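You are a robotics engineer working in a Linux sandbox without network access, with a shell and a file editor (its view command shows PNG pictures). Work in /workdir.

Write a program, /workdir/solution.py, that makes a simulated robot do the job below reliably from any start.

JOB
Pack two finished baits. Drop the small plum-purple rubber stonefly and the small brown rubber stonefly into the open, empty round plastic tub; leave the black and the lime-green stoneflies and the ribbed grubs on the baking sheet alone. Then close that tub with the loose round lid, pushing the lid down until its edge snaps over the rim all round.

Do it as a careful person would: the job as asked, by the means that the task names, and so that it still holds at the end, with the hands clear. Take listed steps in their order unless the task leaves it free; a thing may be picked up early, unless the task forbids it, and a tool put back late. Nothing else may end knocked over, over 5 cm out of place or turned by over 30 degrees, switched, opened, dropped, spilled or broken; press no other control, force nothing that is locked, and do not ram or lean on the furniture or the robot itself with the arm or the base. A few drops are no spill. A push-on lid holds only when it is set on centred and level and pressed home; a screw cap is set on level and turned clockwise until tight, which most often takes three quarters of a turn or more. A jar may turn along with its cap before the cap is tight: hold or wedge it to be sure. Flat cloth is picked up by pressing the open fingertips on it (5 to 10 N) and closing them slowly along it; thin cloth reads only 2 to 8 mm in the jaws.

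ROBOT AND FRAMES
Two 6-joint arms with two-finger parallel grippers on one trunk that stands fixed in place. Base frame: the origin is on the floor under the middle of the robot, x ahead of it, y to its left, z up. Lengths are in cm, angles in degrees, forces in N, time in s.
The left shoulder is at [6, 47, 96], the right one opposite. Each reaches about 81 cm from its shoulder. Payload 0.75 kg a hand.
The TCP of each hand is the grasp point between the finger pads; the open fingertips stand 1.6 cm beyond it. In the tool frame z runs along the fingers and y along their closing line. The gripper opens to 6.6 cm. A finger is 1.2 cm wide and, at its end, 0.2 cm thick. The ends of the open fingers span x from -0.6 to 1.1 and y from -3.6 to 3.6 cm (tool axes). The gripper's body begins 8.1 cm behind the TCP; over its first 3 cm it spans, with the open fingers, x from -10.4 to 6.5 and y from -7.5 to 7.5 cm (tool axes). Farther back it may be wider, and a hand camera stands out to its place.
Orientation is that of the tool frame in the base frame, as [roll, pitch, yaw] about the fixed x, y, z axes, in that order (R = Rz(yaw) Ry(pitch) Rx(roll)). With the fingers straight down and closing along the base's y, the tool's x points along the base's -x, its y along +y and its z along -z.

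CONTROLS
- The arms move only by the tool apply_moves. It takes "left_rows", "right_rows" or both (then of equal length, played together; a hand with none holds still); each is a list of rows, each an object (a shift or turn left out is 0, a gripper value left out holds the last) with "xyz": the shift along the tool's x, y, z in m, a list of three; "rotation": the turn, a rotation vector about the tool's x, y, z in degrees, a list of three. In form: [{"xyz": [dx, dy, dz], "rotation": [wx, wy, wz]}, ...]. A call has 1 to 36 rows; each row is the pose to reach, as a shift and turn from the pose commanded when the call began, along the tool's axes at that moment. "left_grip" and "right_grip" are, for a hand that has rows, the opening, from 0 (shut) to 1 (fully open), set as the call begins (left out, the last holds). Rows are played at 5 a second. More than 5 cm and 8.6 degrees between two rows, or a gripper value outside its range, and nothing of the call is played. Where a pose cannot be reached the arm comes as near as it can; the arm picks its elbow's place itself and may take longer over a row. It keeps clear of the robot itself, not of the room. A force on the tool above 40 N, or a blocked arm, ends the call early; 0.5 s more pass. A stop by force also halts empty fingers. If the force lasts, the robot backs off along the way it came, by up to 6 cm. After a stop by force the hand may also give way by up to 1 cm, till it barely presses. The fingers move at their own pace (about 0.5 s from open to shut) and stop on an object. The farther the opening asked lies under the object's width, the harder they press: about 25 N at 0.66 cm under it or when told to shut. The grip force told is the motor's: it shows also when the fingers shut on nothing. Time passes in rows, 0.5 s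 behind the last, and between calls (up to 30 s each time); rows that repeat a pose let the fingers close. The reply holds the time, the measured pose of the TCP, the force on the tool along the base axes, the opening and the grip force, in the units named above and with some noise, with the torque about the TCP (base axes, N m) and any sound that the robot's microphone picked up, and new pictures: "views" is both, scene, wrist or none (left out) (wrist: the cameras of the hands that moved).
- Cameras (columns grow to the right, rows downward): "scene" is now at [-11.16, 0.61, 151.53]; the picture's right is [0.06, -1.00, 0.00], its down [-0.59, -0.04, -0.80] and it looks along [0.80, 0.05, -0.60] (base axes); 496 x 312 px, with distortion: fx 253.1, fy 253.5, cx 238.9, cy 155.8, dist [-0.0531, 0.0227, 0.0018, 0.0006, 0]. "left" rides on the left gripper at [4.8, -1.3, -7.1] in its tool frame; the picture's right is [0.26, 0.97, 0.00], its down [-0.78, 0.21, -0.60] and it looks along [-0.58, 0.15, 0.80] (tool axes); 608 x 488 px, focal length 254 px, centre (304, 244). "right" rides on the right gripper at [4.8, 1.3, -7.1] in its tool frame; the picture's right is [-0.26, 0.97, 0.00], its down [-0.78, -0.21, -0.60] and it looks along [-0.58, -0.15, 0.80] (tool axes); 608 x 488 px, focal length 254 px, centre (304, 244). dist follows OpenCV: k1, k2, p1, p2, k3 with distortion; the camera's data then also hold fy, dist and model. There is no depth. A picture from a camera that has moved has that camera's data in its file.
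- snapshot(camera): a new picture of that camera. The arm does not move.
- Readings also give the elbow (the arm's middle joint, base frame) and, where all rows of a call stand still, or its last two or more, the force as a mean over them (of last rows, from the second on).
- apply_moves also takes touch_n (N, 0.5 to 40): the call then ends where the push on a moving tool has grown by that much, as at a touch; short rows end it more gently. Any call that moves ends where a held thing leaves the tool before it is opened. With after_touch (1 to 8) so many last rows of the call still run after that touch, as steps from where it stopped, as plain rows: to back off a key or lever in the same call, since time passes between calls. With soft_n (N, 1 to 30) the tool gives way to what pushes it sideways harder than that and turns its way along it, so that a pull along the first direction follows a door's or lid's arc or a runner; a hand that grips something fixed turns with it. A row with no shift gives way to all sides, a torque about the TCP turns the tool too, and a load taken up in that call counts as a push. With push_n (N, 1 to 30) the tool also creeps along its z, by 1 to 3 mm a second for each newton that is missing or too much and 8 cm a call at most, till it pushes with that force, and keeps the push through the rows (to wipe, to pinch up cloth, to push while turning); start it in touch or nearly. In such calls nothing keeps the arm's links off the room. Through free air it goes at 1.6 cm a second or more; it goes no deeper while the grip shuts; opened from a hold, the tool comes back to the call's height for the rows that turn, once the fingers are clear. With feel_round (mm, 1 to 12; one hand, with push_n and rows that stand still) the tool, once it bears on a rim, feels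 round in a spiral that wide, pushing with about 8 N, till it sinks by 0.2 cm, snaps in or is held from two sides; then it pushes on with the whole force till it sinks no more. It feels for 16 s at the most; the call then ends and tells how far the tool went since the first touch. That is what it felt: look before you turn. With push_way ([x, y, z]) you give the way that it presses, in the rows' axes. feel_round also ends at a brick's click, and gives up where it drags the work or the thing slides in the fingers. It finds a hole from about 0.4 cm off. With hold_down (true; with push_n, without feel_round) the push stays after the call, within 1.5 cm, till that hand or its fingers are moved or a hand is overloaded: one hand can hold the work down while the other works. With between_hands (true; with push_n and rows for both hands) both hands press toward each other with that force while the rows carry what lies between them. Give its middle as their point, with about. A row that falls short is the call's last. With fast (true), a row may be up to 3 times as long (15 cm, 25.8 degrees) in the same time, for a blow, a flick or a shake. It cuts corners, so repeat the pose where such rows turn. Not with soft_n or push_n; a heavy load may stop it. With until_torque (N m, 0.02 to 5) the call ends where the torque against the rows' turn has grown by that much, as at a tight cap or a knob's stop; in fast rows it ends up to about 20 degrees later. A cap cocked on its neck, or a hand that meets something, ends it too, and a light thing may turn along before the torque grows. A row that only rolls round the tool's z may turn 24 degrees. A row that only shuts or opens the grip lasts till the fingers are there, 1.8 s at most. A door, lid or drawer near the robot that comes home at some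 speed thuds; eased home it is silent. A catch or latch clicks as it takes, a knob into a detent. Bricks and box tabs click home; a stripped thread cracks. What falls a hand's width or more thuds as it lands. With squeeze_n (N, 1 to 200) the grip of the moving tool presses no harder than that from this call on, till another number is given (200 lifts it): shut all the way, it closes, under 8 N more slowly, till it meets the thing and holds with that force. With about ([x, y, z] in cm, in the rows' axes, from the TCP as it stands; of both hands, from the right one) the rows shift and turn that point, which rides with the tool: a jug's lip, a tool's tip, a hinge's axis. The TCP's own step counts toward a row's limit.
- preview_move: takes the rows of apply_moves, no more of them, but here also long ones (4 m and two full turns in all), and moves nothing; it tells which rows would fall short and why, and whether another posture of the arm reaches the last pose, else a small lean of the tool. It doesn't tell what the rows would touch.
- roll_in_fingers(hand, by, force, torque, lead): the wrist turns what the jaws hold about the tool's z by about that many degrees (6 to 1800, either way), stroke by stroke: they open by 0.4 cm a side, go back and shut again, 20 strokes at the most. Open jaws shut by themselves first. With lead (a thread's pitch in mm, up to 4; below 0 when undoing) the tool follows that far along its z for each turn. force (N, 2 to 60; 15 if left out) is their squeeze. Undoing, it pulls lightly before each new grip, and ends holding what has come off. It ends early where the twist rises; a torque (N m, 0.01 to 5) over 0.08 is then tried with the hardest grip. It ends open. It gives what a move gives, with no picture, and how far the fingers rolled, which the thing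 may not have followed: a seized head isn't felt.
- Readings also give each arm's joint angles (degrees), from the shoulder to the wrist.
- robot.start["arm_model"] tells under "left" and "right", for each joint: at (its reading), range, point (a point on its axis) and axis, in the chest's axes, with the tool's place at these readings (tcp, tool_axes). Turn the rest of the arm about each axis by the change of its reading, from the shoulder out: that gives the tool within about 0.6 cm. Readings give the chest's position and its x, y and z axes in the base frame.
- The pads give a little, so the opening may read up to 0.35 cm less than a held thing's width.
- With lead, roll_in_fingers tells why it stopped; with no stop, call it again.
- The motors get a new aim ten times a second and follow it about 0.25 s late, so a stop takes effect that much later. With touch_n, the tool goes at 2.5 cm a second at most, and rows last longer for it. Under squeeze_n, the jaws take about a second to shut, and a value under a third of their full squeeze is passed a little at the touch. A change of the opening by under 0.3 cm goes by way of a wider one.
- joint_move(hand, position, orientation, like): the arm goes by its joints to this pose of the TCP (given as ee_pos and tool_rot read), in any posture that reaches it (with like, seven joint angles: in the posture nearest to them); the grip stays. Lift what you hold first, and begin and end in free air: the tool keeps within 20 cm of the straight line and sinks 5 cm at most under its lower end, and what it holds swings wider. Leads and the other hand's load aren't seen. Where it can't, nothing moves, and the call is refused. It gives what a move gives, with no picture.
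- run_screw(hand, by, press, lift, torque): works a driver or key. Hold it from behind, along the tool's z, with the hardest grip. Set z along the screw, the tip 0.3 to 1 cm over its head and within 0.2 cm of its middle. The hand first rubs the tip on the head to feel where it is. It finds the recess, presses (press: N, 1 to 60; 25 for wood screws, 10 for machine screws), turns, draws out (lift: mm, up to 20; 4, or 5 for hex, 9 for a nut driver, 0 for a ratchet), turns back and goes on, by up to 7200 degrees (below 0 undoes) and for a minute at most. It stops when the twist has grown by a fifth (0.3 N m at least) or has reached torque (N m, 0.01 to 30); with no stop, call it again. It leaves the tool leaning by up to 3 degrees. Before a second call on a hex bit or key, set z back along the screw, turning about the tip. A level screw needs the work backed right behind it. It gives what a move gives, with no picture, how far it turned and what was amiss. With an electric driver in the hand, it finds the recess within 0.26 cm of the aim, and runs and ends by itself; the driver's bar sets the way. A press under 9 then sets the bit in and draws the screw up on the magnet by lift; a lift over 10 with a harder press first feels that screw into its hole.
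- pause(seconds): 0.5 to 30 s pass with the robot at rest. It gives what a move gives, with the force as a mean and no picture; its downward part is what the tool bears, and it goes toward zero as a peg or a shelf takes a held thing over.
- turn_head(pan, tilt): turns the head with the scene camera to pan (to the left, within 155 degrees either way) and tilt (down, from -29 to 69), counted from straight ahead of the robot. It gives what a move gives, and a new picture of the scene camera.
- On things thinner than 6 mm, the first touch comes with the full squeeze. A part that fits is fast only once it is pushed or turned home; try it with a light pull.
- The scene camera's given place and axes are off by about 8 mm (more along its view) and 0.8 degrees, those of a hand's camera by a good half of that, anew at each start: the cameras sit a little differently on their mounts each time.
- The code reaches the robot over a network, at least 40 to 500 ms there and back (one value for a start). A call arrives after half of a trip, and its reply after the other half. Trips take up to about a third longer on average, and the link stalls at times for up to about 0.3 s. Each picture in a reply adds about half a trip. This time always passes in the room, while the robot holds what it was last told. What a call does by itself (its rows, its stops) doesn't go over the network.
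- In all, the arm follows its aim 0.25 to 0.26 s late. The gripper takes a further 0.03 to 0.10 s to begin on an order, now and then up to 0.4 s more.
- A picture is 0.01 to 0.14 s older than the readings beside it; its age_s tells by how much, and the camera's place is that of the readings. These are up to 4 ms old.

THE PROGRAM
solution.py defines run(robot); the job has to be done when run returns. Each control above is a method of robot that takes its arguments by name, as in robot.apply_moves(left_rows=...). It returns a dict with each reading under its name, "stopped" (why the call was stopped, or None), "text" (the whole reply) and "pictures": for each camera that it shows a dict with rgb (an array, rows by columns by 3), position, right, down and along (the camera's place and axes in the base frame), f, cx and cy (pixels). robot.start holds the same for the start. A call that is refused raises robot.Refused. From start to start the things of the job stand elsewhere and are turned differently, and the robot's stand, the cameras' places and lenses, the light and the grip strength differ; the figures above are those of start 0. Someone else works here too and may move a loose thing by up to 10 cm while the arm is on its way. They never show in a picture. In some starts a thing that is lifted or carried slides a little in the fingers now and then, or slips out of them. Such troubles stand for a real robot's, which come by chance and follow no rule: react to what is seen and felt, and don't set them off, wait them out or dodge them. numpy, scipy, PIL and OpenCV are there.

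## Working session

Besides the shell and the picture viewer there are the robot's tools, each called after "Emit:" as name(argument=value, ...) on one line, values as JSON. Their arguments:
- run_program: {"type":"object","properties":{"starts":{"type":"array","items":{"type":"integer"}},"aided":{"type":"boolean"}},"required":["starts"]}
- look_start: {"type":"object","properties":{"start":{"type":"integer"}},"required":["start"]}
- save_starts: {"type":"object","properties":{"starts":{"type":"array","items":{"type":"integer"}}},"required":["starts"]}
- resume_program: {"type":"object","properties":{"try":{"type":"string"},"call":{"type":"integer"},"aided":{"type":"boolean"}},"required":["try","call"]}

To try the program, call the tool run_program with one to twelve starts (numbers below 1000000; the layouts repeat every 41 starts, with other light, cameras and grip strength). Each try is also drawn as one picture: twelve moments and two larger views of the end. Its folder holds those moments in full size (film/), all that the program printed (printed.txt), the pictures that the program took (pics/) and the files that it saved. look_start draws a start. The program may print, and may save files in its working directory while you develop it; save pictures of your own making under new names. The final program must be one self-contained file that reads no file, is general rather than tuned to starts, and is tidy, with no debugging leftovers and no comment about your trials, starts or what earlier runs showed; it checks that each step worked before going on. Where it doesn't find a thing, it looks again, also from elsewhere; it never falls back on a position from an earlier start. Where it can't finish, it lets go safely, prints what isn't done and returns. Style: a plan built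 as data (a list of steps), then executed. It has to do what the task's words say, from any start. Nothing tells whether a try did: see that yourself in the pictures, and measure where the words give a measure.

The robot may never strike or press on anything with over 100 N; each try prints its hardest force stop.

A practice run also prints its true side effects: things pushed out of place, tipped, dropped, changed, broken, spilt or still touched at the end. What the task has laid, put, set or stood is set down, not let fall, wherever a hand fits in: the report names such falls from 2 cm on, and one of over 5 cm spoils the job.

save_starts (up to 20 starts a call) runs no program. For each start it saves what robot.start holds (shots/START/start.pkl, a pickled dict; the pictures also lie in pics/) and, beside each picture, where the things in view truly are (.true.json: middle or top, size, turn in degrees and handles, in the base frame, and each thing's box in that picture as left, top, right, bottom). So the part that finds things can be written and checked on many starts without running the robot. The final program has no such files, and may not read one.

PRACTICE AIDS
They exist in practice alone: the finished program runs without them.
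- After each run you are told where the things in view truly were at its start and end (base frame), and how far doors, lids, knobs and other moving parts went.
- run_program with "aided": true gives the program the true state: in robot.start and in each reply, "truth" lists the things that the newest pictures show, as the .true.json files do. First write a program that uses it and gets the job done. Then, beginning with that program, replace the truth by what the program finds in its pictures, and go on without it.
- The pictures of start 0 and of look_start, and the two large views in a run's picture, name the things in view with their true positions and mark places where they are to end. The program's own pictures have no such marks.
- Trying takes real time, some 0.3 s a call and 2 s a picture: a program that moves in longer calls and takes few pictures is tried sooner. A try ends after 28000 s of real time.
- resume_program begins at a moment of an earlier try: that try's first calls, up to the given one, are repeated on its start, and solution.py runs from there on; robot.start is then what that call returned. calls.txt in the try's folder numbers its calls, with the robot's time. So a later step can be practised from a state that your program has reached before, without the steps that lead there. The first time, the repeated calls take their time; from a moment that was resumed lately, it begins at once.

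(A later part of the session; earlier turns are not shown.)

```bash
cd /workdir && ls && wc -l src/*.py && cat build.sh && cat src/a_head.py
```

```text
build.sh
dev
pics
runs
shots
solution.py
src
src_v1
src_v10
src_v2
src_v3
src_v4
src_v5
src_v6
src_v7
src_v8
src_v9
start0
  146 src/a_head.py
  319 src/b_vision.py
  271 src/c_arm.py
  581 src/d_job.py
   47 src/e_plan.py
   87 src/z_debug.py
 1451 total
#!/bin/bash
# usage: build.sh [debug]
cd /workdir; python3 - "$@" <<'P'
import sys
parts=['a_head','b_vision','c_arm','d_job','e_plan']+(['z_debug'] if 'debug' in sys.argv else [])
s='\n\n\n'.join(open(f'src/{p}.py').read().strip('\n') for p in parts)+'\n'
for a in sys.argv[1:]:
    if a.startswith('only='): s=s.replace("PLAN = [_step(s) for s in PLAN]","PLAN = [_step(s) for k, s in enumerate(PLAN) if k in (%s,)]"%a[5:])
open('solution.py','w').write(s); compile(s,'solution.py','exec')
P
"""Pack the plum and the brown stonefly into the open tub and snap its lid on.

The lid is wider than the jaws, so it is slid over the bench's front edge, pinched
there, hooked over the tub's far rim, let down and pressed until it snaps.
Lengths are in cm, angles in degrees, and places in the robot's base frame.
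"""
from collections import Counter, namedtuple
from itertools import product

import cv2
import numpy as np
from scipy.ndimage import gaussian_filter, gaussian_filter1d, map_coordinates
from scipy.spatial.transform import Rotation

UP = np.array([0.0, 0.0, 1.0])
BENCH = 94.0  # height datum of the bench top; each hand is levelled against it by sight

# Round things, as convex parts, each given by the (radius, height) of its circles.
LID = (((5.7, 0.0), (5.7, 0.2)), ((5.6, 0.2), (5.49, 1.2)))
TUB = (((4.24, 0.36), (4.99, 4.86)), ((5.1, 4.86), (5.1, 5.9)))
LID_RADIUS, LID_HEIGHT, SKIRT_RADIUS, SEAT_HEIGHT = 5.7, 1.2, 5.4, 5.1
TUB_RADIUS, TUB_HEIGHT, TUB_FLOOR_RADIUS = 5.1, 5.9, 4.0

# The hand, in its tool frame.
JAW = 6.6
TIP = np.array([0.4, 0.0, 1.6])  # middle between the fingers' ends
CAMERA = {"left": np.array([4.8, -1.3, -7.1]), "right": np.array([4.8, 1.3, -7.1])}
TIP_X = (0.94, -0.09)  # corners of a finger's end
FLARE = (0.195, 0.5, -0.18)  # growth per cm behind the end: camera side, outward, far side

# The arms: six joints each, with the elbow above and a ball wrist.
SHOULDER = {"left": np.array([6.0, 47.0, 96.0]), "right": np.array([6.0, -47.0, 96.0])}
JOINT_SIGNS = {"left": np.array([-1, 1, 1, -1, 1, -1]), "right": np.ones(6)}
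JOINT_LOW = np.array([-170, -100, 17, -170, -100, -170])
JOINT_HIGH = np.array([170, 67, 160, 170, 123, 170])
UPPER_ARM, FOREARM, ELBOW_OFFSET = 30.59, 30.0, 11.23
HAND = np.array([0.0, 0.0, 20.0])  # from the wrist to the TCP
# Degrees by which a joint trails its command, rising and falling: unloaded, and per cm of lever.
TRAIL = np.array([[-0.11, -0.53, -0.05, -0.18, -0.27, -0.13], [0.14, 0.05, 0.82, 0.14, 0.23, 0.2]])
TRAIL_BY_LEVER = np.array([[0, 0.017, 0, 0.08, 0.065, 0], [0, 0.052, 0, 0.08, 0.065, 0]])
EASY_REACH = 57.0  # of the wrist, with the elbow well bent
PARK = np.array([24.0, 0.0, 20.0])  # from the shoulder
TRAVEL_HEIGHT = BENCH + 18

WORK_MIDDLE, WORK_RADIUS = np.array([45.0, 0.0, BENCH]), 45.0  # what the arms reach
SEARCH = ((9, 0), (5, 14), (-6, 14), (5, 28), (-6, 28), (-9, 0), (5, -14), (-6, -14), (16, 14))
LOOK_DISTANCE, LEANS = 11.0, range(0, 51, 5)
FLY_OPENING, RELEASE_OPENING, FLY_SQUEEZE = 3.0, 1.6, 15
SLIDE_OPENING, PRESS_OPENING = 2.6, 0.4
NEAR_EDGE = 11.0
BRINK = 2.3  # how far the lid's middle stays on the bench when its rim hangs over
BITE = 1.9  # of the fingertips over the lid's edge: it can droop, but not swing out
PINCH_PITCH, HOOK_TILT = 5, 21
# The lid's far skirt by the tub's rim: gap beyond it, height over it, cm a row.
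HOOKING = ((1.1, 1.5, 2.5), (1.1, -0.55, 0.7), (-0.2, -0.55, 0.3))
# The lower fingertip by the tub's rim: gap before it, height over it, the hand's pitch.
LOWERING = ((-0.6, 1.3, 29), (0.4, 0.9, 35), (1.4, 0.8, 41), (2.4, 0.7, 46), (4.2, 0.6, 50))
LOOSE_OPENING = 3.6
LEVEL = 3.5  # the most that a seated lid seems to tilt
STRAY = 3.0  # the farthest that the tub may be left from its place
PRESS_FORCES = (13, 15, 17)
ATTEMPTS = 5  # at each step


class Trouble(Exception):
    """A step did not work; the plan says where to take the job up again."""


class Refusal(Trouble):
    """The robot refused a call and did not move."""


# ---------------------------------------------------------------- geometry

def unit(v):
    return np.asarray(v, float) / np.linalg.norm(v)


def flat(v):
    return np.array([v[0], v[1], 0.0])


def flat_distance(a, b):
    return np.linalg.norm((a - b)[..., :2], axis=-1)


def at_height(p, z):
    return np.array([p[0], p[1], z])


def heading(yaw):
    return np.array([np.cos(np.radians(yaw)), np.sin(np.radians(yaw)), 0.0])


def bearing(v):
    return np.degrees(np.arctan2(v[1], v[0]))


def wrap(angle, period=360.0):
    return (angle + period / 2) % period - period / 2


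def turn(vector):
    return Rotation.from_rotvec(vector, degrees=True).as_matrix()


def turn_vector(matrix):
    return Rotation.from_matrix(matrix).as_rotvec(degrees=True)


def tilt_to(axis):
    """The least rotation that takes the upright to `axis`."""
    about = np.cross(UP, axis)
    sine = np.linalg.norm(about)
    return turn(about * np.degrees(np.arctan2(sine, axis[2])) / max(sine, 1e-9))


def about_y(angle):
    c, s = np.cos(np.radians(angle)), np.sin(np.radians(angle))
    return np.array([[c, 0, s], [0, 1, 0], [-s, 0, c]])


def about_z(angle):
    c, s = np.cos(np.radians(angle)), np.sin(np.radians(angle))
    return np.array([[c, -s, 0], [s, c, 0], [0, 0, 1]])


def pointing(yaw, lean, roll=0.0):
    """Tool axes with the fingers leaning from straight down toward `yaw`."""
    return about_z(yaw) @ about_y(180 - lean) @ about_z(roll)


def circles(shape, count):
    a = np.linspace(0, 2 * np.pi, count, endpoint=False)
    return np.concatenate([np.c_[r * np.cos(a), r * np.sin(a), np.full(count, z)]
                           for r, z in shape])


def grid(*axes):
    return np.stack(np.meshgrid(*axes, indexing="ij"), -1).reshape(-1, len(axes))


def span(half, step):
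    return np.arange(-half, half + step / 2, step)
```

```bash
cd /workdir && cat src/b_vision.py
```

```text
# ---------------------------------------------------------------- pictures

Round = namedtuple("Round", "foot axis support")  # support: share of the outline seen
Fly = namedtuple("Fly", "kind place yaw score")
Edge = namedtuple("Edge", "point inward")


def sample(image, uv):
    return map_coordinates(image, [uv[..., 1], uv[..., 0]], order=1, mode="nearest")


def ramp(x, low, high):
    return np.clip((x - low) / (high - low), 0, 1)


def disc(diameter):
    size = int(diameter) // 2 * 2 + 1
    return cv2.getStructuringElement(cv2.MORPH_ELLIPSE, (size, size))


class View:
    """A picture with its camera; `hidden` marks the pixels that the hand covers."""

    def __init__(self, picture, position=None, axes=None):
        self.lens = picture
        self.position = np.array(picture["position"] if position is None else position, float)
        self.axes = camera_axes(picture) if axes is None else axes
        self.rgb = picture["rgb"].astype(np.float32)
        self.smooth = cv2.GaussianBlur(self.rgb, (0, 0), 0.8)
        red, blue = self.smooth[..., 0], self.smooth[..., 2]
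        self.warmth = (red - blue) / (red + blue + 20)
        self.value = self.smooth.max(2)
        self.blue = blue
        wood = (self.warmth > 0.13) & (self.value > 120)
        self.wood_warmth = np.median(self.warmth[wood]) if wood.any() else 0.3
        self.wood_value = np.percentile(self.value[wood], 70) if wood.any() else 220.0
        self.wood = ramp(self.warmth / self.wood_warmth, 0.35, 0.65) * ramp(
            self.value / self.wood_value, 0.25, 0.4)
        self.hidden = np.zeros(self.value.shape, np.uint8)

    def project(self, points):
        """Pixels of the points; those behind the camera land far outside the picture."""
        local = (np.asarray(points, float) - self.position) @ self.axes
        depth = np.maximum(local[..., 2], 0.05)
        x, y = local[..., 0] / depth, local[..., 1] / depth
        if self.lens.get("dist") is not None:
            k1, k2, p1, p2, k3 = self.lens["dist"]
            r2 = np.minimum(x * x + y * y, 3.0)
            gain = 1 + r2 * (k1 + r2 * (k2 + r2 * k3))
            x, y = (x * gain + 2 * p1 * x * y + p2 * (r2 + 2 * x * x),
                    y * gain + p1 * (r2 + 2 * y * y) + 2 * p2 * x * y)
        return np.stack([self.lens["cx"] + self.lens["f"] * x,
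                         self.lens["cy"] + self.lens.get("fy", self.lens["f"]) * y], -1)

    def sees(self, uv):
        rows, columns = self.value.shape
        inside = ((uv > 2) & (uv < [columns - 3, rows - 3])).all(-1)
        return inside & (sample(self.hidden.astype(np.float32), uv) < 0.01)

    def hide(self, points):
        """Marks the convex hull of the points as covered."""
        uv = np.clip(self.project(points), -5000, 5000).astype(np.int32)
        mask = cv2.fillConvexPoly(np.zeros_like(self.hidden), cv2.convexHull(uv), 1)
        self.hidden |= cv2.dilate(mask, disc(7))

    def level_by(self, thing):
        """Turns the camera about the foot of `thing` so that this stands upright."""
        rotation = tilt_to(thing.axis).T
        self.position = thing.foot + rotation @ (self.position - thing.foot)
        self.axes = rotation @ self.axes


def camera_axes(picture):
    return np.column_stack([picture["right"], picture["down"], picture["along"]])


def finger_corners(side, opening, back):
    """A finger's outline: from `back` cm behind its end, round the end, and back."""
    near = np.array([TIP_X[0], side * opening / 2, TIP[2]])
    far = np.array([TIP_X[1], side * opening / 2, TIP[2]])
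    return np.array([near + back * np.array([FLARE[0], side * FLARE[1], -1]), near,
                     far, far + back * np.array([FLARE[2], 0, -1])])


def mount_offset(view, opening):
    """How far a hand camera truly sits from its given place, judged by the fingers' edges.

    `view` is in the tool frame. Returns the offset and the contrast that it explains.
    """
    points, ahead = [], []
    for side in (-1, 1):
        corners = finger_corners(side, opening, 1.5)[::side]
        for (a, b), t in product(zip(corners, corners[1:]), np.linspace(0.1, 0.9, 8)):
            points.append(a + (b - a) * t)
            ahead.append(a + (b - a) * (t + 0.01))
    shade = np.log(view.rgb.max(2) + 15)
    best = np.zeros(3)
    for half, step, gap in ((1.6, 0.2, 4.0), (0.3, 0.06, 1.5), (0.08, 0.02, 1.0)):
        offsets = best + grid(*[span(half, step)] * 3)
        uv = view.project(np.array(points) - offsets[:, None])
        along = view.project(np.array(ahead) - offsets[:, None]) - uv
        out = along[..., ::-1] * [-gap, gap] / np.linalg.norm(along, axis=-1, keepdims=True)
        blurred = gaussian_filter(shade, gap / 2)
        contrast = np.tanh((sample(blurred, uv + out) - sample(blurred, uv - out)) / 0.9).mean(1)
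        best = offsets[contrast.argmax()]
    return best, contrast.max()


def spot_round(view, shape, feet):
    """The foot among `feet` at which `shape` best stands out from bare wood, and its score."""
    directions = circles(((1, 0),), 20)[:, :2]
    uv = view.project(feet[:, None] + circles(shape[0][:1] + shape[-1][-1:], 24))
    outline = np.take_along_axis(uv, (uv @ directions.T).argmax(1)[..., None], 1)
    middle = outline.mean(1, keepdims=True)

    def ring(scale):
        pixels = middle + scale * (outline - middle)
        return pixels, view.sees(pixels)

    def mean(image, scale):
        pixels, seen = ring(scale)
        return (sample(image, pixels) * seen).sum(1) / (seen.sum(1) + 1.5)

    plastic = (1 - view.wood) * ramp(view.value / view.wood_value, 0.18, 0.3)
    if shape is TUB:
        colour = plastic * ramp(view.blue / view.wood_value, 0.95, 0.75) * ramp(
            view.warmth / view.wood_warmth, 0.25, -0.05)
    else:
        colour = plastic * ramp(view.blue / view.wood_value, 0.5, 0.8)
    score = (mean(colour, 0.87) * (mean(plastic, 0.6) + mean(plastic, 0.3)) / 2
             * (mean(view.wood, 1.17) + mean(view.wood, 1.35)) / 2)
    return feet[score.argmax()], score.max()


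def hull_samples(view, body):
    """Points of `body` evenly spaced round its outline in the picture, with the normals there."""
    uv = np.clip(view.project(body), -3000, 3000).astype(np.float32)
    order = cv2.convexHull(uv, returnPoints=False)[:, 0]
    order = np.r_[order, order[0]]
    sides = np.diff(uv[order], axis=0)
    lengths = np.linalg.norm(sides, axis=1)
    way = np.r_[0, np.cumsum(lengths)]
    steps = (np.arange(160) + 0.5) / 160 * way[-1]
    k = np.searchsorted(way, steps) - 1
    share = ((steps - way[k]) / lengths[k])[:, None]
    return (body[order[k]] * (1 - share) + body[order[k + 1]] * share,
            sides[k, ::-1] * [1, -1] / lengths[k, None])


def contours(view, shape, foot, axis):
    """Points on the outline of `shape` and on its parts' near upper edges, with their normals."""
    def sampled(rings):
        return hull_samples(view, foot + circles(rings, 90) @ tilt_to(axis).T)

    hulls = [sampled(part) for part in shape]
    points, normals = (np.vstack(column) for column in zip(*hulls))
    beyond = view.project(points) + 0.3 * normals
    outer = np.all([(beyond @ n.T - (view.project(p) * n).sum(1)).max(1) > 0 for p, n in hulls], 0)
    edges = [(points[outer], normals[outer])]
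    for part in shape:
        points, normals = (column[::2] for column in sampled(part[-1:]))
        near = ((points - foot - part[-1][1] * axis) * (view.position - points)).sum(1) > 0
        edges.append((points[near], normals[near]))
    return (np.vstack(column) for column in zip(*edges))


def edge_profiles(view, uv, normals, steps):
    """At `steps` pixels along each normal: the change of colour, and how like an outline it is."""
    lines = uv[:, None] + steps[:, None] * normals[:, None]
    inner, outer = lines - normals[:, None], lines + normals[:, None]
    change = np.linalg.norm([sample(plane, outer) - sample(plane, inner)
                             for plane in view.smooth.transpose(2, 0, 1)], axis=0)
    inner, outer = 3 * inner - 2 * lines, 3 * outer - 2 * lines
    return change, (np.tanh(change / 35) * view.sees(inner) * view.sees(outer)
                    * (1 - 0.8 * sample(view.wood, inner)) * (0.7 + 0.3 * sample(view.wood, outer)))


def doubt(sideways, height, tilt):
    """The five ways in which a standing thing may be off: rows of a shift and a turn."""
    return np.eye(5, 6) * [sideways, sideways, height, tilt, tilt, 0]


def fit_round(view, shape, guess, doubts, pivot=None):
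    """Fits the pose of `shape` to its outline: first by a narrowing search, then finely.

    The rows of `doubts` tell how far the `guess` may be off; their turns are about `pivot`.
    """
    pivot, random = guess.foot if pivot is None else pivot, np.random.default_rng(0)
    offset, spread, support = np.zeros(5), np.eye(5), 0.0  # in units of the doubts

    def moved(offset):
        shift, rotation = offset @ doubts[:, :3], turn(offset @ doubts[:, 3:])
        return pivot + shift + rotation @ (guess.foot - pivot), rotation @ guess.axis

    for searching in [True] * 7 + [False] * 4:
        points, normals = contours(view, shape, *moved(offset))
        uv = view.project(points)
        motions = [row[:3] + np.radians(np.cross(row[3:], points - pivot)) for row in doubts]
        slopes = np.column_stack([((view.project(points + 0.01 * motion) - uv) * normals).sum(1)
                                  for motion in motions]) * 100
        rows = np.arange(len(uv))
        if searching:
            trials = random.multivariate_normal(np.zeros(5), spread, 2000)
            shifts = np.clip(trials @ slopes.T, -40, 40)
            reach = np.ceil(abs(shifts).max())
            likeness = edge_profiles(view, uv, normals, span(reach, 0.5))[1]
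            likeness = gaussian_filter1d(likeness, 0.5 + 0.5 * shifts.std(), axis=1)
            score = likeness[rows, np.round(2 * (shifts + reach)).astype(int)].mean(1)
            best = trials[np.argsort(score - 0.003 * ((offset + trials) ** 2).sum(1))[-60:]]
            offset, spread = offset + best.mean(0), 1.5 * np.cov(best.T)
        else:
            steps = span(2.5, 0.1)
            change, likeness = edge_profiles(view, uv, normals, steps)
            crest = (change > np.roll(change, 1, 1)) & (change >= np.roll(change, -1, 1))
            likeness = likeness * crest * (abs(steps) < 2.45)
            peak = (likeness / (1 + (steps / 2) ** 2)).argmax(1)
            gaps, found = steps[peak], likeness[rows, peak]
            weighted = slopes.T * found / (1 + (gaps / 0.7) ** 2) / 2
            offset = offset + np.linalg.solve(weighted @ slopes + np.eye(5), weighted @ gaps - offset)
            support = np.mean((found > 0.25) & (abs(gaps) < 1.0))
    return Round(*moved(offset), support)


def find_round(view, shape, near, radius, height_doubt, tilt_doubt):
    """The lid or the tub within `radius` of the foot point `near`, or None."""
    offsets = grid(span(radius, 1.0), span(radius, 1.0), [0.0])
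    foot, score = spot_round(view, shape, near + offsets[np.hypot(*offsets.T[:2]) <= radius])
    if score < 0.15:
        return None
    found = fit_round(view, shape, Round(foot, UP, 1.0), doubt(0.8, height_doubt, tilt_doubt))
    return found if found.support > 0.3 else None


def fit_held_lid(view, guess, hand):
    """The lid in the fingers of the `hand`, where it may have drooped or swung aside."""
    sideways, across, along = hand.axes.T
    doubts = np.zeros((5, 6))
    doubts[:3, :3] = 0.25 * sideways, 0.08 * across, 0.15 * along
    doubts[3:, 3:] = 5 * sideways, along
    ahead = unit(along - (along @ guess.axis) * guess.axis)
    pivot = guess.foot - LID_RADIUS * ahead + LID_HEIGHT / 2 * guess.axis
    return fit_round(view, LID, guess, doubts, pivot)


def find_front_edge(view, near, yaws, farthest):
    """The nearest line on the robot's side of `near` at which the lit bench top ends."""
    shade = np.log(cv2.GaussianBlur(view.rgb[..., 0], (0, 0), 0.6) + 10)
    distances, sideways = np.arange(-1, farthest, 0.1), span(24, 1.0)
    best = None
    for yaw in yaws:
        inward, along = heading(yaw), heading(yaw + 90)
        uv = view.project(near - distances[:, None, None] * inward + sideways[:, None] * along)
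        light, wood, seen = sample(shade, uv), sample(view.wood, uv), view.sees(uv)
        seen = seen[:-8] & seen[8:]
        lit = wood * (light > np.log(0.7 * view.wood_value))
        drop = np.clip(light[:-8] - light[8:], -0.3, 0.3) * lit[:-8] * seen
        strength = drop.sum(1) / (seen.sum(1) + 10)
        weight = np.convolve(strength, np.ones(7) / 7, "same") * (1 - distances[4:-4] / 80)
        k = weight.argmax()
        if strength[k] > 0.035 and (best is None or weight[k] > best[0]):
            best = weight[k], Edge(near - distances[k + 4] * inward, inward)


def top_view(view, middle, half, scale):
    """The level square round `middle` as if seen from above: places, log colours, wood, seen."""
    axis = span(half, 1 / scale)
    places = (middle + grid(axis, axis, [0.0])).reshape(len(axis), -1, 3)
    uv = np.clip(view.project(places), -10, 2000).astype(np.float32)
    colours, wood = (cv2.remap(image.astype(np.float32), uv, None, cv2.INTER_LINEAR)
                     for image in (view.rgb, view.wood))
    return places, np.log(cv2.GaussianBlur(colours, (0, 0), scale / 10) + 5), wood, view.sees(uv)


def match_oval(image, yaw, scale):
    """How like a fly's oval along `yaw` the image is at each place, and how strongly so."""
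    axis = np.arange(-int(2.4 * scale), int(2.4 * scale) + 1) / scale
    along, across = (grid(axis, axis) @ about_z(yaw)[:2, :2]).T.reshape(2, len(axis), -1)
    window = ramp(np.hypot(along / 2.4, across / 1.5), 1.0, 0.8)
    window /= window.sum()
    oval = ramp(np.hypot(along / 1.5, across / 0.55), 1.3, 0.6)
    oval -= (window * oval).sum()
    oval_spread, joint = (window * oval ** 2).sum(), cv2.filter2D(image, -1, window * oval)
    spread = cv2.filter2D(image ** 2, -1, window) - cv2.filter2D(image, -1, window) ** 2
    return joint / np.sqrt((abs(spread) + 1e-3) * oval_spread), joint / oval_spread


def find_flies(view, middle, half, least=0.6):
    """The stoneflies within `half` of `middle`: dark, grainy ovals with wood all round."""
    scale, yaws = min(10, 150 / half), np.arange(0, 180, 10)
    places, top, wood, seen = top_view(view, middle + 0.4 * UP, half + 2, scale)
    dark = np.log(0.9 * view.wood_value) - top[..., :2].mean(2)
    detail = dark - cv2.GaussianBlur(dark, (0, 0), scale / 5)
    likeness, depth = np.stack([match_oval(dark * seen, yaw, scale) for yaw in yaws], 1)
    scores = likeness * ramp(depth, 0.05, 0.35)
    best, flies = scores.max(0) * (seen & (flat_distance(places, middle) < half)), []
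    for row, column in np.argwhere((best > least) & (best == cv2.dilate(best, disc(3 * scale)))):
        place = at_height(places[row, column], middle[2])
        away = flat_distance(places, place)
        core, ring = seen & (away < 0.5), seen & (abs(away - 1.7) < 0.3)
        score = best[row, column] * ramp(detail[seen & (away < 1)].std(), 0.005, 0.045)
        if score > least and seen[away < 2].mean() > 0.7 and wood[ring].mean() > 0.8:
            red, green, blue = np.median(top[ring], axis=0) - top[core].mean(0)
            kind = "plum" if green - (red + blue) / 2 > 0.22 * green else "brown"
            flies.append(Fly(kind, place, yaws[scores[:, row, column].argmax()], score))
    return flies


def find_flies_in_tub(view, foot):
    """The stoneflies' offsets from the tub's `foot` by kind, by how they differ from its floor."""
    places, top, _, seen = top_view(view, foot + 0.7 * UP, TUB_FLOOR_RADIUS, 10)
    floor = seen & (flat_distance(places, foot) < TUB_FLOOR_RADIUS - 0.2)
    if not floor.any():
        return {}
    red, green, blue = (top[floor] - np.median(top[floor], axis=0)).T
    patches = {"plum": (red - green > 0.3) & (blue > green - 0.05),
               "brown": (green - blue > 0.13) & (green < -0.1)}
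    return {kind: places[floor][patch].mean(0) - foot for kind, patch in patches.items()
            if patch.sum() > 30}
```

```bash
cd /workdir && cat src/c_arm.py
```

```text
# ---------------------------------------------------------------- arms

Pose = namedtuple("Pose", "tip axes")


def forward(side, q):
    """The pose of the fingertips at the joint angles `q`."""
    swivel = about_z(q[0])
    forearm = swivel @ about_y(q[1] + q[2])
    wrist = (SHOULDER[side] + UPPER_ARM * (swivel @ about_y(q[1] + ELBOW_OFFSET))[:, 2]
             + FOREARM * forearm[:, 2])
    axes = forearm @ about_z(q[3]) @ about_y(q[4]) @ about_z(q[5])
    return Pose(wrist + axes @ (HAND + TIP), axes)


def inverse(side, pose, bend):
    """Joint angles for `pose`, with the wrist bent to the side `bend` (1 or -1)."""
    wrist = pose.tip - pose.axes @ (HAND + TIP) - SHOULDER[side]
    cosine = (wrist @ wrist - UPPER_ARM ** 2 - FOREARM ** 2) / (2 * UPPER_ARM * FOREARM)
    elbow = np.arccos(np.clip(cosine, -1, 1))
    upper = np.degrees(np.arctan2(np.hypot(wrist[0], wrist[1]), wrist[2]) - np.arctan2(
        FOREARM * np.sin(elbow), UPPER_ARM + FOREARM * np.cos(elbow)))
    swivel, elbow = bearing(wrist), np.degrees(elbow)
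    rest = (about_z(swivel) @ about_y(upper + elbow)).T @ pose.axes
    return np.array([swivel, upper - ELBOW_OFFSET, elbow + ELBOW_OFFSET,
                     bearing(bend * rest[:, 2]),
                     bend * np.degrees(np.arccos(np.clip(rest[2, 2], -1, 1))),
                     bearing(bend * rest[2] * [-1, 1, 0])])


def trails(side, q):
    """How far each joint trails its command at `q`, when it rises and when it falls."""
    heights = np.array([backed(forward(side, q + change), 16).tip[2]
                        for change in np.eye(7, 6, -1)])
    return TRAIL + TRAIL_BY_LEVER * np.degrees(heights[0] - heights[1:])


def joint_room(side, poses, bend):
    """Degrees that the poses leave to the nearest joint limit or to a straight wrist."""
    q = np.array([inverse(side, pose, bend) for pose in poses])
    if len(q) > 1 and abs(np.diff(q, axis=0)).max() > 150:
        return -1.0
    return min((q - JOINT_LOW).min(), (JOINT_HIGH - q).min(), abs(q[:, 4]).min() - 5)


def between(a, b, step=3.0, angle=6.0):
    """Poses on the straight way from `a` to `b`, at most `step` and `angle` apart."""
    rotation = turn_vector(b.axes @ a.axes.T)
    count = int(max(np.linalg.norm(b.tip - a.tip) / step, np.linalg.norm(rotation) / angle)) + 1
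    return [Pose(a.tip + (b.tip - a.tip) * t, turn(rotation * t) @ a.axes)
            for t in np.arange(1, count + 1) / count]


def shifted(pose, shift):
    return Pose(pose.tip + shift, pose.axes)


def backed(pose, distance):
    return shifted(pose, -distance * pose.axes[:, 2])


def touching(place, axes, opening=0.0):
    """The pose in which the lowest part of the fingers' ends is at `place`."""
    return Pose(place + axes @ [0.75 * axes[2, 0], opening / 2 * np.tanh(8 * axes[2, 1]), 0], axes)


def raised(side, pose):
    """The pose at travel height, drawn in toward the shoulder as far as reach needs."""
    pose = Pose(at_height(pose.tip, max(pose.tip[2], TRAVEL_HEIGHT)), pose.axes)
    wrist = pose.tip - pose.axes @ (HAND + TIP) - SHOULDER[side]
    excess = np.linalg.norm(flat(wrist)) - np.sqrt(EASY_REACH ** 2 - wrist[2] ** 2)
    return shifted(pose, -max(excess, 0) * unit(flat(wrist)))


def finger_points(side, opening, backs):
    """Corners of a finger's sections at `backs` cm behind its end, in the tool frame."""
    return np.array([[x + flare * back, side * (opening / 2 + out * (0.2 + FLARE[1] * back)),
                      TIP[2] - back]
                     for back in backs for x, flare in zip(TIP_X, FLARE[::2]) for out in (0, 1)])


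def hand_points(opening):
    """Points on the fingers and on the parts behind them, measured from the tip."""
    fingers = [finger_points(side, opening, np.arange(0, 9.1, 0.75)) for side in (-1, 1)]
    body = grid(np.linspace(-10.4, 6.5, 9), np.linspace(-7.5, 7.5, 8), [-8.1])
    camera = grid([3.2, 6.5], span(3.4, 1.7), [0.0])
    camera[:, 2] = -7.1 + 0.75 * (camera[:, 0] - 4.8)
    return np.vstack(fingers) - TIP, np.vstack([body, camera]) - TIP


def placed(points, pose):
    return pose.tip + points @ pose.axes.T


def tub_room(points, foot, inside=False):
    """The least gap between the points and the tub's wall, seen from outside or inside."""
    radius, height = flat_distance(points, foot), points[:, 2] - foot[2]
    gap = radius - np.interp(height, (0, TUB_HEIGHT), (TUB_FLOOR_RADIUS, TUB_RADIUS))
    gap = -gap if inside else gap
    over = np.hypot(gap if inside else np.maximum(gap, 0), height - TUB_HEIGHT)
    return np.where(height > TUB_HEIGHT, over, gap).min()


class Link:
    """The robot with its newest readings and all that its microphone has heard."""

    def __init__(self, robot):
        self.robot, self.reply, self.heard = robot, robot.start, ""

    def call(self, control, **arguments):
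        try:
            reply = getattr(self.robot, control)(**arguments)
        except self.robot.Refused as refusal:
            raise Refusal(f"{control} was refused: {refusal}") from refusal
        self.reply = {**self.reply, **reply}
        self.heard += "".join(line for line in reply["text"].splitlines() if "heard" in line)
        return self.reply


class Arm:
    """One arm. Its soft joints trail their commands, so it aims ahead by that much."""

    def __init__(self, link, side):
        self.link, self.side, self.bend = link, side, 1
        self.command = None  # the commanded pose, while it is known
        self.mount, self.mount_contrast = np.zeros(3), 0.0
        self.parked = False

    def reading(self, name):
        return self.link.reply[f"{self.side}_{name}"]

    @property
    def pose(self):
        axes = Rotation.from_euler("xyz", self.reading("tool_rot"), degrees=True).as_matrix()
        return Pose(self.reading("ee_pos") + axes @ TIP, axes)

    @property
    def opening(self):
        return self.reading("opening")

    def joints(self, pose):
        return inverse(self.side, pose, self.bend)

    def swing(self, pose, bend):
        """Goes to `pose` by the joints, which also makes the commanded pose known."""
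        like = inverse(self.side, pose, bend) * JOINT_SIGNS[self.side]
        self.command = None
        reply = self.link.call(
            "joint_move", hand=self.side, position=(pose.tip - pose.axes @ TIP).tolist(),
            orientation=Rotation.from_matrix(pose.axes).as_euler("xyz", degrees=True).tolist(),
            like=np.insert(like, 2, 0.0).tolist())
        self.bend = 1 if self.reading("joint angles")[5] > 0 else -1
        if reply["stopped"]:
            raise Trouble(f"the {self.side} arm was stopped: {reply['stopped']}")
        self.command = pose

    def swing_over(self, goal, bend):
        """Swings to `goal` at travel height: at once or, if that is refused, in stages."""
        self.rise()
        start, goal = self.joints(self.pose), raised(self.side, goal)
        try:
            self.swing(goal, bend)
        except Refusal:
            for q in np.linspace(start, inverse(self.side, goal, bend), 5)[1:]:
                if abs(q[4]) > 5:
                    self.swing(raised(self.side, forward(self.side, q)), np.sign(q[4]))

    def play(self, commands, **options):
        """Plays the commanded poses as rows."""
        commands = [pose for a, b in zip([self.command] + commands, commands)
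                    for pose in between(a, b, 4.0, 8.0)]
        for first in range(0, len(commands), 36):
            start, part = self.command, commands[first:first + 36]
            origin = start.tip - start.axes @ TIP
            rows = [{"xyz": ((pose.tip - pose.axes @ TIP - origin) @ start.axes / 100).tolist(),
                     "rotation": turn_vector(start.axes.T @ pose.axes).tolist()} for pose in part]
            reply = self.link.call("apply_moves", **{f"{self.side}_rows": rows}, **options)
            self.command = self.pose if reply["stopped"] else part[-1]
            if reply["stopped"]:
                raise Trouble(f"the {self.side} arm was stopped: {reply['stopped']}")

    def commands_along(self, poses):
        """The commands that lead through `poses`; the first takes up the joints' slack."""
        last = self.joints(self.pose)
        trail, commands = last - self.joints(self.command), []
        beyond = np.clip(trail - trails(self.side, last), [[-0.7], [0]], [[0], [0.7]])
        for pose in poses:
            q = self.joints(pose)
            change = np.where(abs(q - last) > 0.08, q - last, 0)
            trail = np.select([change > 0, change < 0], list(trails(self.side, q) + beyond), trail)
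            if not commands:
                commands.append(forward(self.side, last - trail))
            commands.append(forward(self.side, q - trail))
            last = last + change
        return commands

    def follow(self, goals, step=2.5, **options):
        """Goes in straight lines through the `goals`, by `step` cm a row."""
        poses = [pose for a, b in zip([self.pose, *goals], goals) for pose in between(a, b, step)]
        if joint_room(self.side, poses, self.bend) < 0:
            raise Trouble(f"the {self.side} arm can't reach there")
        commands = self.commands_along(poses)
        self.play(commands + commands[-1:] * 2, **options)

    def go(self, goal, step=2.5):
        self.follow([goal], step)

    def settle(self, goal, tolerance=0.2, step=2.5):
        """Goes to `goal` and corrects till the readings agree."""
        for _ in range(4):
            self.go(goal, step)
            if np.linalg.norm(self.pose.tip - goal.tip) < tolerance:
                break

    def rise(self):
        """Goes up to travel height, or as near to it as the arm can."""
        self.play(between(self.command, raised(self.side, self.command), 2.5))

    def travel(self, goal, bend=1):
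        """Goes to a pose that lies clear above the things on the bench."""
        self.parked = False
        if self.command is None:
            self.swing(self.pose, self.bend)
        if bend != self.bend or joint_room(self.side, between(self.pose, goal), bend) < 5:
            self.swing_over(goal, bend)
        self.go(goal)

    def park(self):
        if not self.parked:
            self.travel(Pose(SHOULDER[self.side] + PARK, pointing(0, 0)))
            self.parked = True

    def grip(self, opening, squeeze=200):
        self.play([self.command] * 2, squeeze_n=squeeze, **{f"{self.side}_grip": opening / JAW})

    def press(self, force, seconds, goal=None):
        """Presses down with `force`, standing still or sliding to `goal`."""
        commands = self.commands_along(between(self.pose, goal, 0.6)) if goal else [self.command]
        self.play(commands + commands[-1:] * int(5 * seconds), push_n=force,
                  push_way=(-UP @ self.command.axes).tolist())

    def lift_off(self, height):
        """Rises from a press, after which the commanded height is not known."""
        goal = self.pose.tip[2] + height
        for _ in range(6):
            missing = goal - self.pose.tip[2]
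            if missing < 0.4:
                break
            self.play(between(self.command, shifted(self.command, missing * UP), 1.0))
        self.swing(self.pose, self.bend)

    def withdraw(self, distance):
        """Backs off along the fingers, after which the commanded pose is known again."""
        self.command = self.command or self.pose
        self.play(between(self.command, backed(self.command, distance), 1.0))
        self.swing(self.pose, self.bend)

    def look(self):
        """A picture of the hand's camera, with its mount corrected and the fingers masked."""
        picture = self.link.call("snapshot", camera=self.side)["pictures"][self.side]
        tip, axes = self.pose
        origin = tip - axes @ TIP
        if self.opening > JAW - 0.2 and self.mount_contrast < 0.7:
            mount, contrast = mount_offset(View(picture, (picture["position"] - origin) @ axes,
                                                axes.T @ camera_axes(picture)), self.opening)
            if contrast > self.mount_contrast:
                self.mount, self.mount_contrast = mount, contrast
        view = View(picture, picture["position"] + axes @ self.mount)
        for side in (-1, 1):
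            view.hide(origin + finger_points(side, self.opening, (0.0, 7.0)) @ axes.T)
        return view
```

```bash
cd /workdir && sed -n 1,300p src/d_job.py
```

```text
# ---------------------------------------------------------------- postures

def shortfall(value, wanted):
    """A cost that is nothing at `wanted` and grows steeply toward zero."""
    return 10 * max(0.0, 1 - value / wanted) ** 2


def cheapest(options, what):
    """The option of least cost among tuples (cost, ...), without its cost."""
    best = min(options, key=lambda option: option[0], default=None)
    if best is None:
        raise Trouble(f"no posture to {what}")
    return best[1:]


def downward_postures(arm, place, yaws):
    """(cost, pose) for each yaw at which the hand reaches `place` and can look at it."""
    for yaw, lean in product(yaws, LEANS):
        pose = Pose(place, pointing(yaw, lean))
        room = joint_room(arm.side, [backed(pose, LOOK_DISTANCE), shifted(pose, 3.5 * UP), pose], 1)
        if room > 3:
            yield shortfall(room, 20) + (lean / 25) ** 2, pose


def outward_yaws(arm, place, half=30):
    return bearing(place - SHOULDER[arm.side]) + span(half, 15)


def looking_options(arms, place):
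    for arm in arms:
        for cost, pose in downward_postures(arm, place, outward_yaws(arm, place, 0)):
            yield cost, arm, pose


def tub_options(arms, tub):
    """Postures to look into the tub, in which the hand also reaches its far half."""
    for arm in arms:
        yield from looking_options([arm], tub + 4 * UP + unit(flat(tub - SHOULDER[arm.side])))


def grasp_options(arms, fly, tub):
    fingers, body = hand_points(FLY_OPENING)
    for arm in arms:
        onward = min((cost for cost, _, _ in tub_options([arm], tub + UP)), default=50)
        for skew, half_turn in product(span(50, 10), (0, 180)):
            yaw = fly.yaw + skew + half_turn
            aside = wrap(yaw - bearing(fly.place - SHOULDER[arm.side]))
            for cost, pose in downward_postures(arm, fly.place, [yaw] if abs(aside) < 115 else []):
                room = min(tub_room(placed(np.vstack([fingers, body]), pose), tub),
                           placed(body, pose)[:, 2].min() - fly.place[2] - 1.0)
                yield (cost + onward + (skew / 22) ** 2 + (aside / 100) ** 2
                       + shortfall(room, 2.0), arm, pose)


def release_options(arm, axes, tub, lying):
    """(cost, pose over the rim, pose inside) for letting a fly go low down, clear of the wall."""
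    points = np.vstack(hand_points(RELEASE_OPENING))
    for offset in grid(span(2.0, 0.5), span(2.0, 0.5), [0.0]):
        entry, aside = Pose(tub + offset + (TUB_HEIGHT + 1.5) * UP, axes), np.hypot(*offset[:2])
        if aside > 2.1 or joint_room(arm.side, [entry], arm.bend) < 1:
            continue
        gap = min((flat_distance(place, offset) for place in lying), default=3.0)
        for height in np.arange(1.2, 4.8, 0.4):
            pose = Pose(tub + offset + height * UP, axes)
            room = tub_room(placed(points, pose), tub, inside=True)
            yield ((height / 2) ** 2 + (aside / 4) ** 2 + 0.3 * shortfall(gap, 3.0)
                   + shortfall(room, 0.9), entry, pose)


def slide_options(arm, start, shift, tub):
    """Postures to slide the lid; fingers that lean far grip it only when turned flat."""
    points = np.vstack(hand_points(SLIDE_OPENING))
    for yaw, lean in product(outward_yaws(arm, start), LEANS):
        pose = touching(start, pointing(yaw, lean, 0 if lean <= 25 else 90), SLIDE_OPENING)
        way = [backed(pose, 7.0), shifted(pose, 2.5 * UP), pose, *between(pose, shifted(pose, shift))]
        room = joint_room(arm.side, way, 1)
        if room > 3:
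            gap = min(tub_room(placed(points, at), tub) for at in way)
            yield shortfall(room, 20) + (lean / 25) ** 2 + shortfall(gap, 2.0), pose


def edge_options(arms, place, inward):
    """Postures to look along the bench's edge at `place`, so that its front does not show."""
    for arm, aside, lean in product(arms, (-90, 90), LEANS):
        axes = pointing(bearing(inward), lean, aside)
        camera = place + inward + 5 * axes[:, 0] + 20 * UP
        pose = Pose(camera + axes @ (TIP - CAMERA[arm.side]), axes)
        room = joint_room(arm.side, [pose], 1)
        if room > 3:
            yield shortfall(room, 30) + (lean / 25) ** 2, arm, pose


def edgewise(side, yaw, pitch):
    """Tool axes with the jaws one over the other and the camera on the upper side."""
    return pointing(yaw, 90 - pitch, 90 if side == "right" else -90)


def pinch_pose(side, lid, yaw):
    """Where the hand pinches the `lid`, which then still leans on its far edge."""
    axes, rotation = edgewise(side, yaw, PINCH_PITCH), tilt_to(lid.axis)
    height = LID_HEIGHT / 2 + 2 * LID_RADIUS * np.sin(np.radians(PINCH_PITCH))
    return Pose(lid.foot + rotation @ ((BITE - LID_RADIUS) * heading(yaw) + height * UP),
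                rotation @ axes)


def pinched_lid(side, droop=0.0):
    """The lid between the jaws of an edgewise hand, in tool axes from their tip."""
    upper = UP @ edgewise(side, 0, 0)
    rotation = turn(droop * np.cross(upper, UP))
    return Round(rotation @ (LID_RADIUS * UP - LID_HEIGHT / 2 * upper) - BITE * UP,
                 rotation @ upper, 1.0)


def carried(lid, pose):
    return Round(placed(lid.foot, pose), pose.axes @ lid.axis, lid.support)


def in_hand(lid, pose):
    return Round((lid.foot - pose.tip) @ pose.axes, lid.axis @ pose.axes, lid.support)


def droop_of(held):
    """The angle by which a lid that is given in tool axes hangs down from the fingers."""
    return np.degrees(np.arcsin(held.axis[2]))


def hook_pose(side, tub, yaw, held, stage):
    """Where the hand holds the lid's far skirt by the tub's rim, at a `stage` of its way."""
    gap, height, _ = stage
    axes = edgewise(side, yaw, max(HOOK_TILT - droop_of(held), PINCH_PITCH))
    skirt = held.foot + SKIRT_RADIUS * unit(UP - held.axis[2] * held.axis)
    tip = (TUB_RADIUS + gap) * heading(yaw) + (TUB_HEIGHT + height) * UP - axes @ skirt
    return Pose(tub.foot + tilt_to(tub.axis) @ tip, tilt_to(tub.axis) @ axes)


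def lowering_poses(side, tub, yaw):
    """The way on which the lower finger, ever steeper, lets the lid's edge slip off it."""
    level = [touching((TUB_HEIGHT + height) * UP - (TUB_RADIUS + gap) * heading(yaw),
                      edgewise(side, yaw, pitch), LOOSE_OPENING) for gap, height, pitch in LOWERING]
    rotation = tilt_to(tub.axis)
    return [Pose(tub.foot + rotation @ tip, rotation @ axes) for tip, axes in level]


def sighting_pose(side, tub, yaw):
    """Where the hand, turned as for hooking, sees the lid on the `tub` from the side."""
    return Pose(tub + 9 * UP - 11.5 * heading(yaw), edgewise(side, yaw, HOOK_TILT))


def standing(foot):
    return Round(foot, UP, 1.0)


def overlooking(pose):
    """The pose from which an edgewise hand sees the lid or the tub ahead of it."""
    return shifted(backed(pose, 4.0), 7.0 * UP)


def hook_options(side, bend, tub, yaw):
    """(cost, yaw, first pose) for the headings near `yaw` along which the lid can be hooked on."""
    for aside in span(70, 10):
        level, drooping = (hook_pose(side, standing(tub), yaw + aside,
                                     pinched_lid(side, droop), HOOKING[1])
                           for droop in (0, 25))
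        leaving = lowering_poses(side, standing(tub), yaw + aside)
        room = joint_room(side, [overlooking(level), drooping, level, *leaving,
                                 overlooking(leaving[-1]), sighting_pose(side, tub, yaw + aside)], bend)
        if room > 5:
            yield shortfall(room, 30) + abs(aside) / 100, yaw + aside, overlooking(level)


def carry_options(arms, lids, tub, inward):
    """Ways to pinch the lid at one of the places `lids` and take it to the tub."""
    points = np.vstack(hand_points(JAW))
    for arm, bend, skew in product(arms, (1, -1), span(30, 10)):
        yaw = bearing(inward) + skew
        hooks = sorted(hook_options(arm.side, bend, tub, yaw), key=lambda option: option[0])
        for (hook_cost, _, arrival), (lid_cost, lid) in product(hooks[:1], lids):
            pinch = pinch_pose(arm.side, standing(lid), yaw)
            poses = [backed(pinch, 5), pinch, overlooking(pinch)]
            room = joint_room(arm.side, poses + between(poses[2], arrival, 8, 15), bend)
            if room > 5:
                gap = min(tub_room(placed(points, pose), tub) for pose in poses)
                yield (hook_cost + lid_cost + shortfall(room, 30) + shortfall(gap, 3.0)
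                       + (skew / 35) ** 2 + shortfall(backed(pinch, 27).tip[0] + 12, 10),
                       arm, bend, lid, yaw)


def nudge_pose(lid, way, axes, advance):
    """Where the fingers stand when, rising, they have pushed the `lid` by `advance` along `way`."""
    backs, depth = np.arange(0, 4, 0.1), (1.0 - 0.45 * max(advance, 0)) * UP
    fingers = np.vstack([finger_points(side, PRESS_OPENING, backs) for side in (-1, 1)])
    fingers = (fingers - TIP) @ axes.T - depth
    reach = LID_RADIUS + (fingers[fingers[:, 2] < 0.5] @ way).max()
    return Pose(lid + (advance - reach) * way - depth, axes)


def nudge_options(arms, lid, way):
    """Postures to push the lid along `way`, at best with fingers that lean that way."""
    place = lid - (LID_RADIUS + 2.5) * way
    for arm in arms:
        for cost, pose in downward_postures(arm, place, outward_yaws(arm, place, 60)):
            if joint_room(arm.side, [shifted(pose, 5 * way), shifted(pose, -2 * UP)], 1) > 3:
                yield cost - 3 * pose.axes[:, 2] @ way + abs(pose.axes[:, 1] @ way), arm, pose


def nearest(flies, place):
    return min(flies, key=lambda fly: flat_distance(fly.place, place), default=None)


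# ---------------------------------------------------------------- the job

Hooking = namedtuple("Hooking", "arm bend yaw tub")


class Job:
    def __init__(self, robot):
        self.link = Link(robot)
        self.arms = [Arm(self.link, side) for side in SHOULDER]
        self.hand = self.arms[0]  # the arm at work
        self.tub = self.lid = self.edge = None  # as last seen
        self.flies, self.packed = [], {}  # as last seen, on the bench and in the tub
        self.way_back = None  # to put back what is held: poses above, to open in, and to end in
        self.held = None  # the lid, as it lies in the fingers
        self.hooked = None  # how the lid was put on, and the tub as that hand saw it
        self.slope = self.stray = np.zeros(3)  # the lid's tilt on the tub; how far that has slid

    def bring(self, arm, pose, bend=1):
        """Takes `arm` to `pose`, once the other one is out of the way; empty jaws open."""
        for other in self.arms:
            if other is not arm:
                other.park()
        self.hand = arm
        arm.travel(pose, bend)
        if arm.opening < JAW - 0.2 and not self.way_back:
            arm.grip(JAW)

    def hover_over(self, place):
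        arm, pose = cheapest(looking_options(self.arms, place), "look there")
        self.bring(arm, backed(pose, LOOK_DISTANCE))
        return arm

    def survey(self):
        """Finds the tub, the lid, the bench's front edge and likely flies with the head."""
        for arm in self.arms:
            arm.park()
        for pan in (0, 25, -25):
            view = View(self.link.call("turn_head", pan=pan, tilt=45)["pictures"]["scene"])
            tub, lid = (find_round(view, shape, WORK_MIDDLE, WORK_RADIUS, 0.02, 0.3)
                        for shape in (TUB, LID))
            edge = lid and find_front_edge(view, lid.foot, span(70, 1.0), 40)
            if tub and edge:
                self.tub, self.lid, self.edge = tub.foot, lid.foot, edge
                self.flies = [fly for fly in find_flies(view, at_height(tub.foot, BENCH), 40, 0.45)
                              if (fly.place - edge.point) @ edge.inward > 0]
                return
        raise Trouble("the tub, the lid or the bench's edge is not to be seen")

    def find_fly(self, kind):
        """Looks closely at the likely places, then all round the tub."""
        likely = sorted(self.flies, key=lambda fly: flat_distance(fly.place, self.tub) / 50
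                        - fly.score + 0.3 * (fly.kind != kind))
        along = np.cross(UP, self.edge.inward)
        places = [fly.place for fly in likely[:4]] + [
            self.tub + deep * self.edge.inward + aside * along for deep, aside in SEARCH]
        for place in places:
            if not any(looking_options(self.arms, place)):
                continue
            seen = find_flies(self.hover_over(place).look(), at_height(place, BENCH), 14)
            self.flies = seen + [fly for fly in self.flies if flat_distance(fly.place, place) > 4]
            fly = nearest([fly for fly in seen if fly.kind == kind], place)
            if fly:
                return fly
        raise Trouble(f"the {kind} stonefly is not to be seen")

    def see_fly_again(self, fly):
        """The fly in a new picture of the working hand."""
        seen = nearest([other for other in find_flies(self.hand.look(), fly.place, 3.0, 0.5)
                        if other.kind == fly.kind], fly.place)
        if seen is None or abs(wrap(seen.yaw - fly.yaw, 180)) > 30:
            raise Trouble(f"the {fly.kind} stonefly is no longer where it was")
        return seen

    def pick_fly(self, kind):
        """Sets the fingertips on the bench on both sides of the fly, shuts them and lifts it."""
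        if kind in self.packed:
            return
        fly = self.find_fly(kind)
        arm, grasp = cheapest(grasp_options(self.arms, fly, self.tub), "grasp the fly")
        above = backed(grasp, LOOK_DISTANCE)
        self.bring(arm, above)
        fly = self.see_fly_again(fly)
        arm.grip(FLY_OPENING)
        for tries_left in (2, 1, 0):
            arm.settle(shifted(touching(fly.place, grasp.axes), 3.0 * UP), 0.4)
            fly = self.see_fly_again(fly)
            grasp = touching(fly.place, grasp.axes)
            arm.settle(shifted(grasp, 1.2 * UP), 0.3)
            arm.press(6, 2.4)
            miss = arm.pose.tip - grasp.tip
            if np.linalg.norm(miss) < 0.4 or not tries_left:
```

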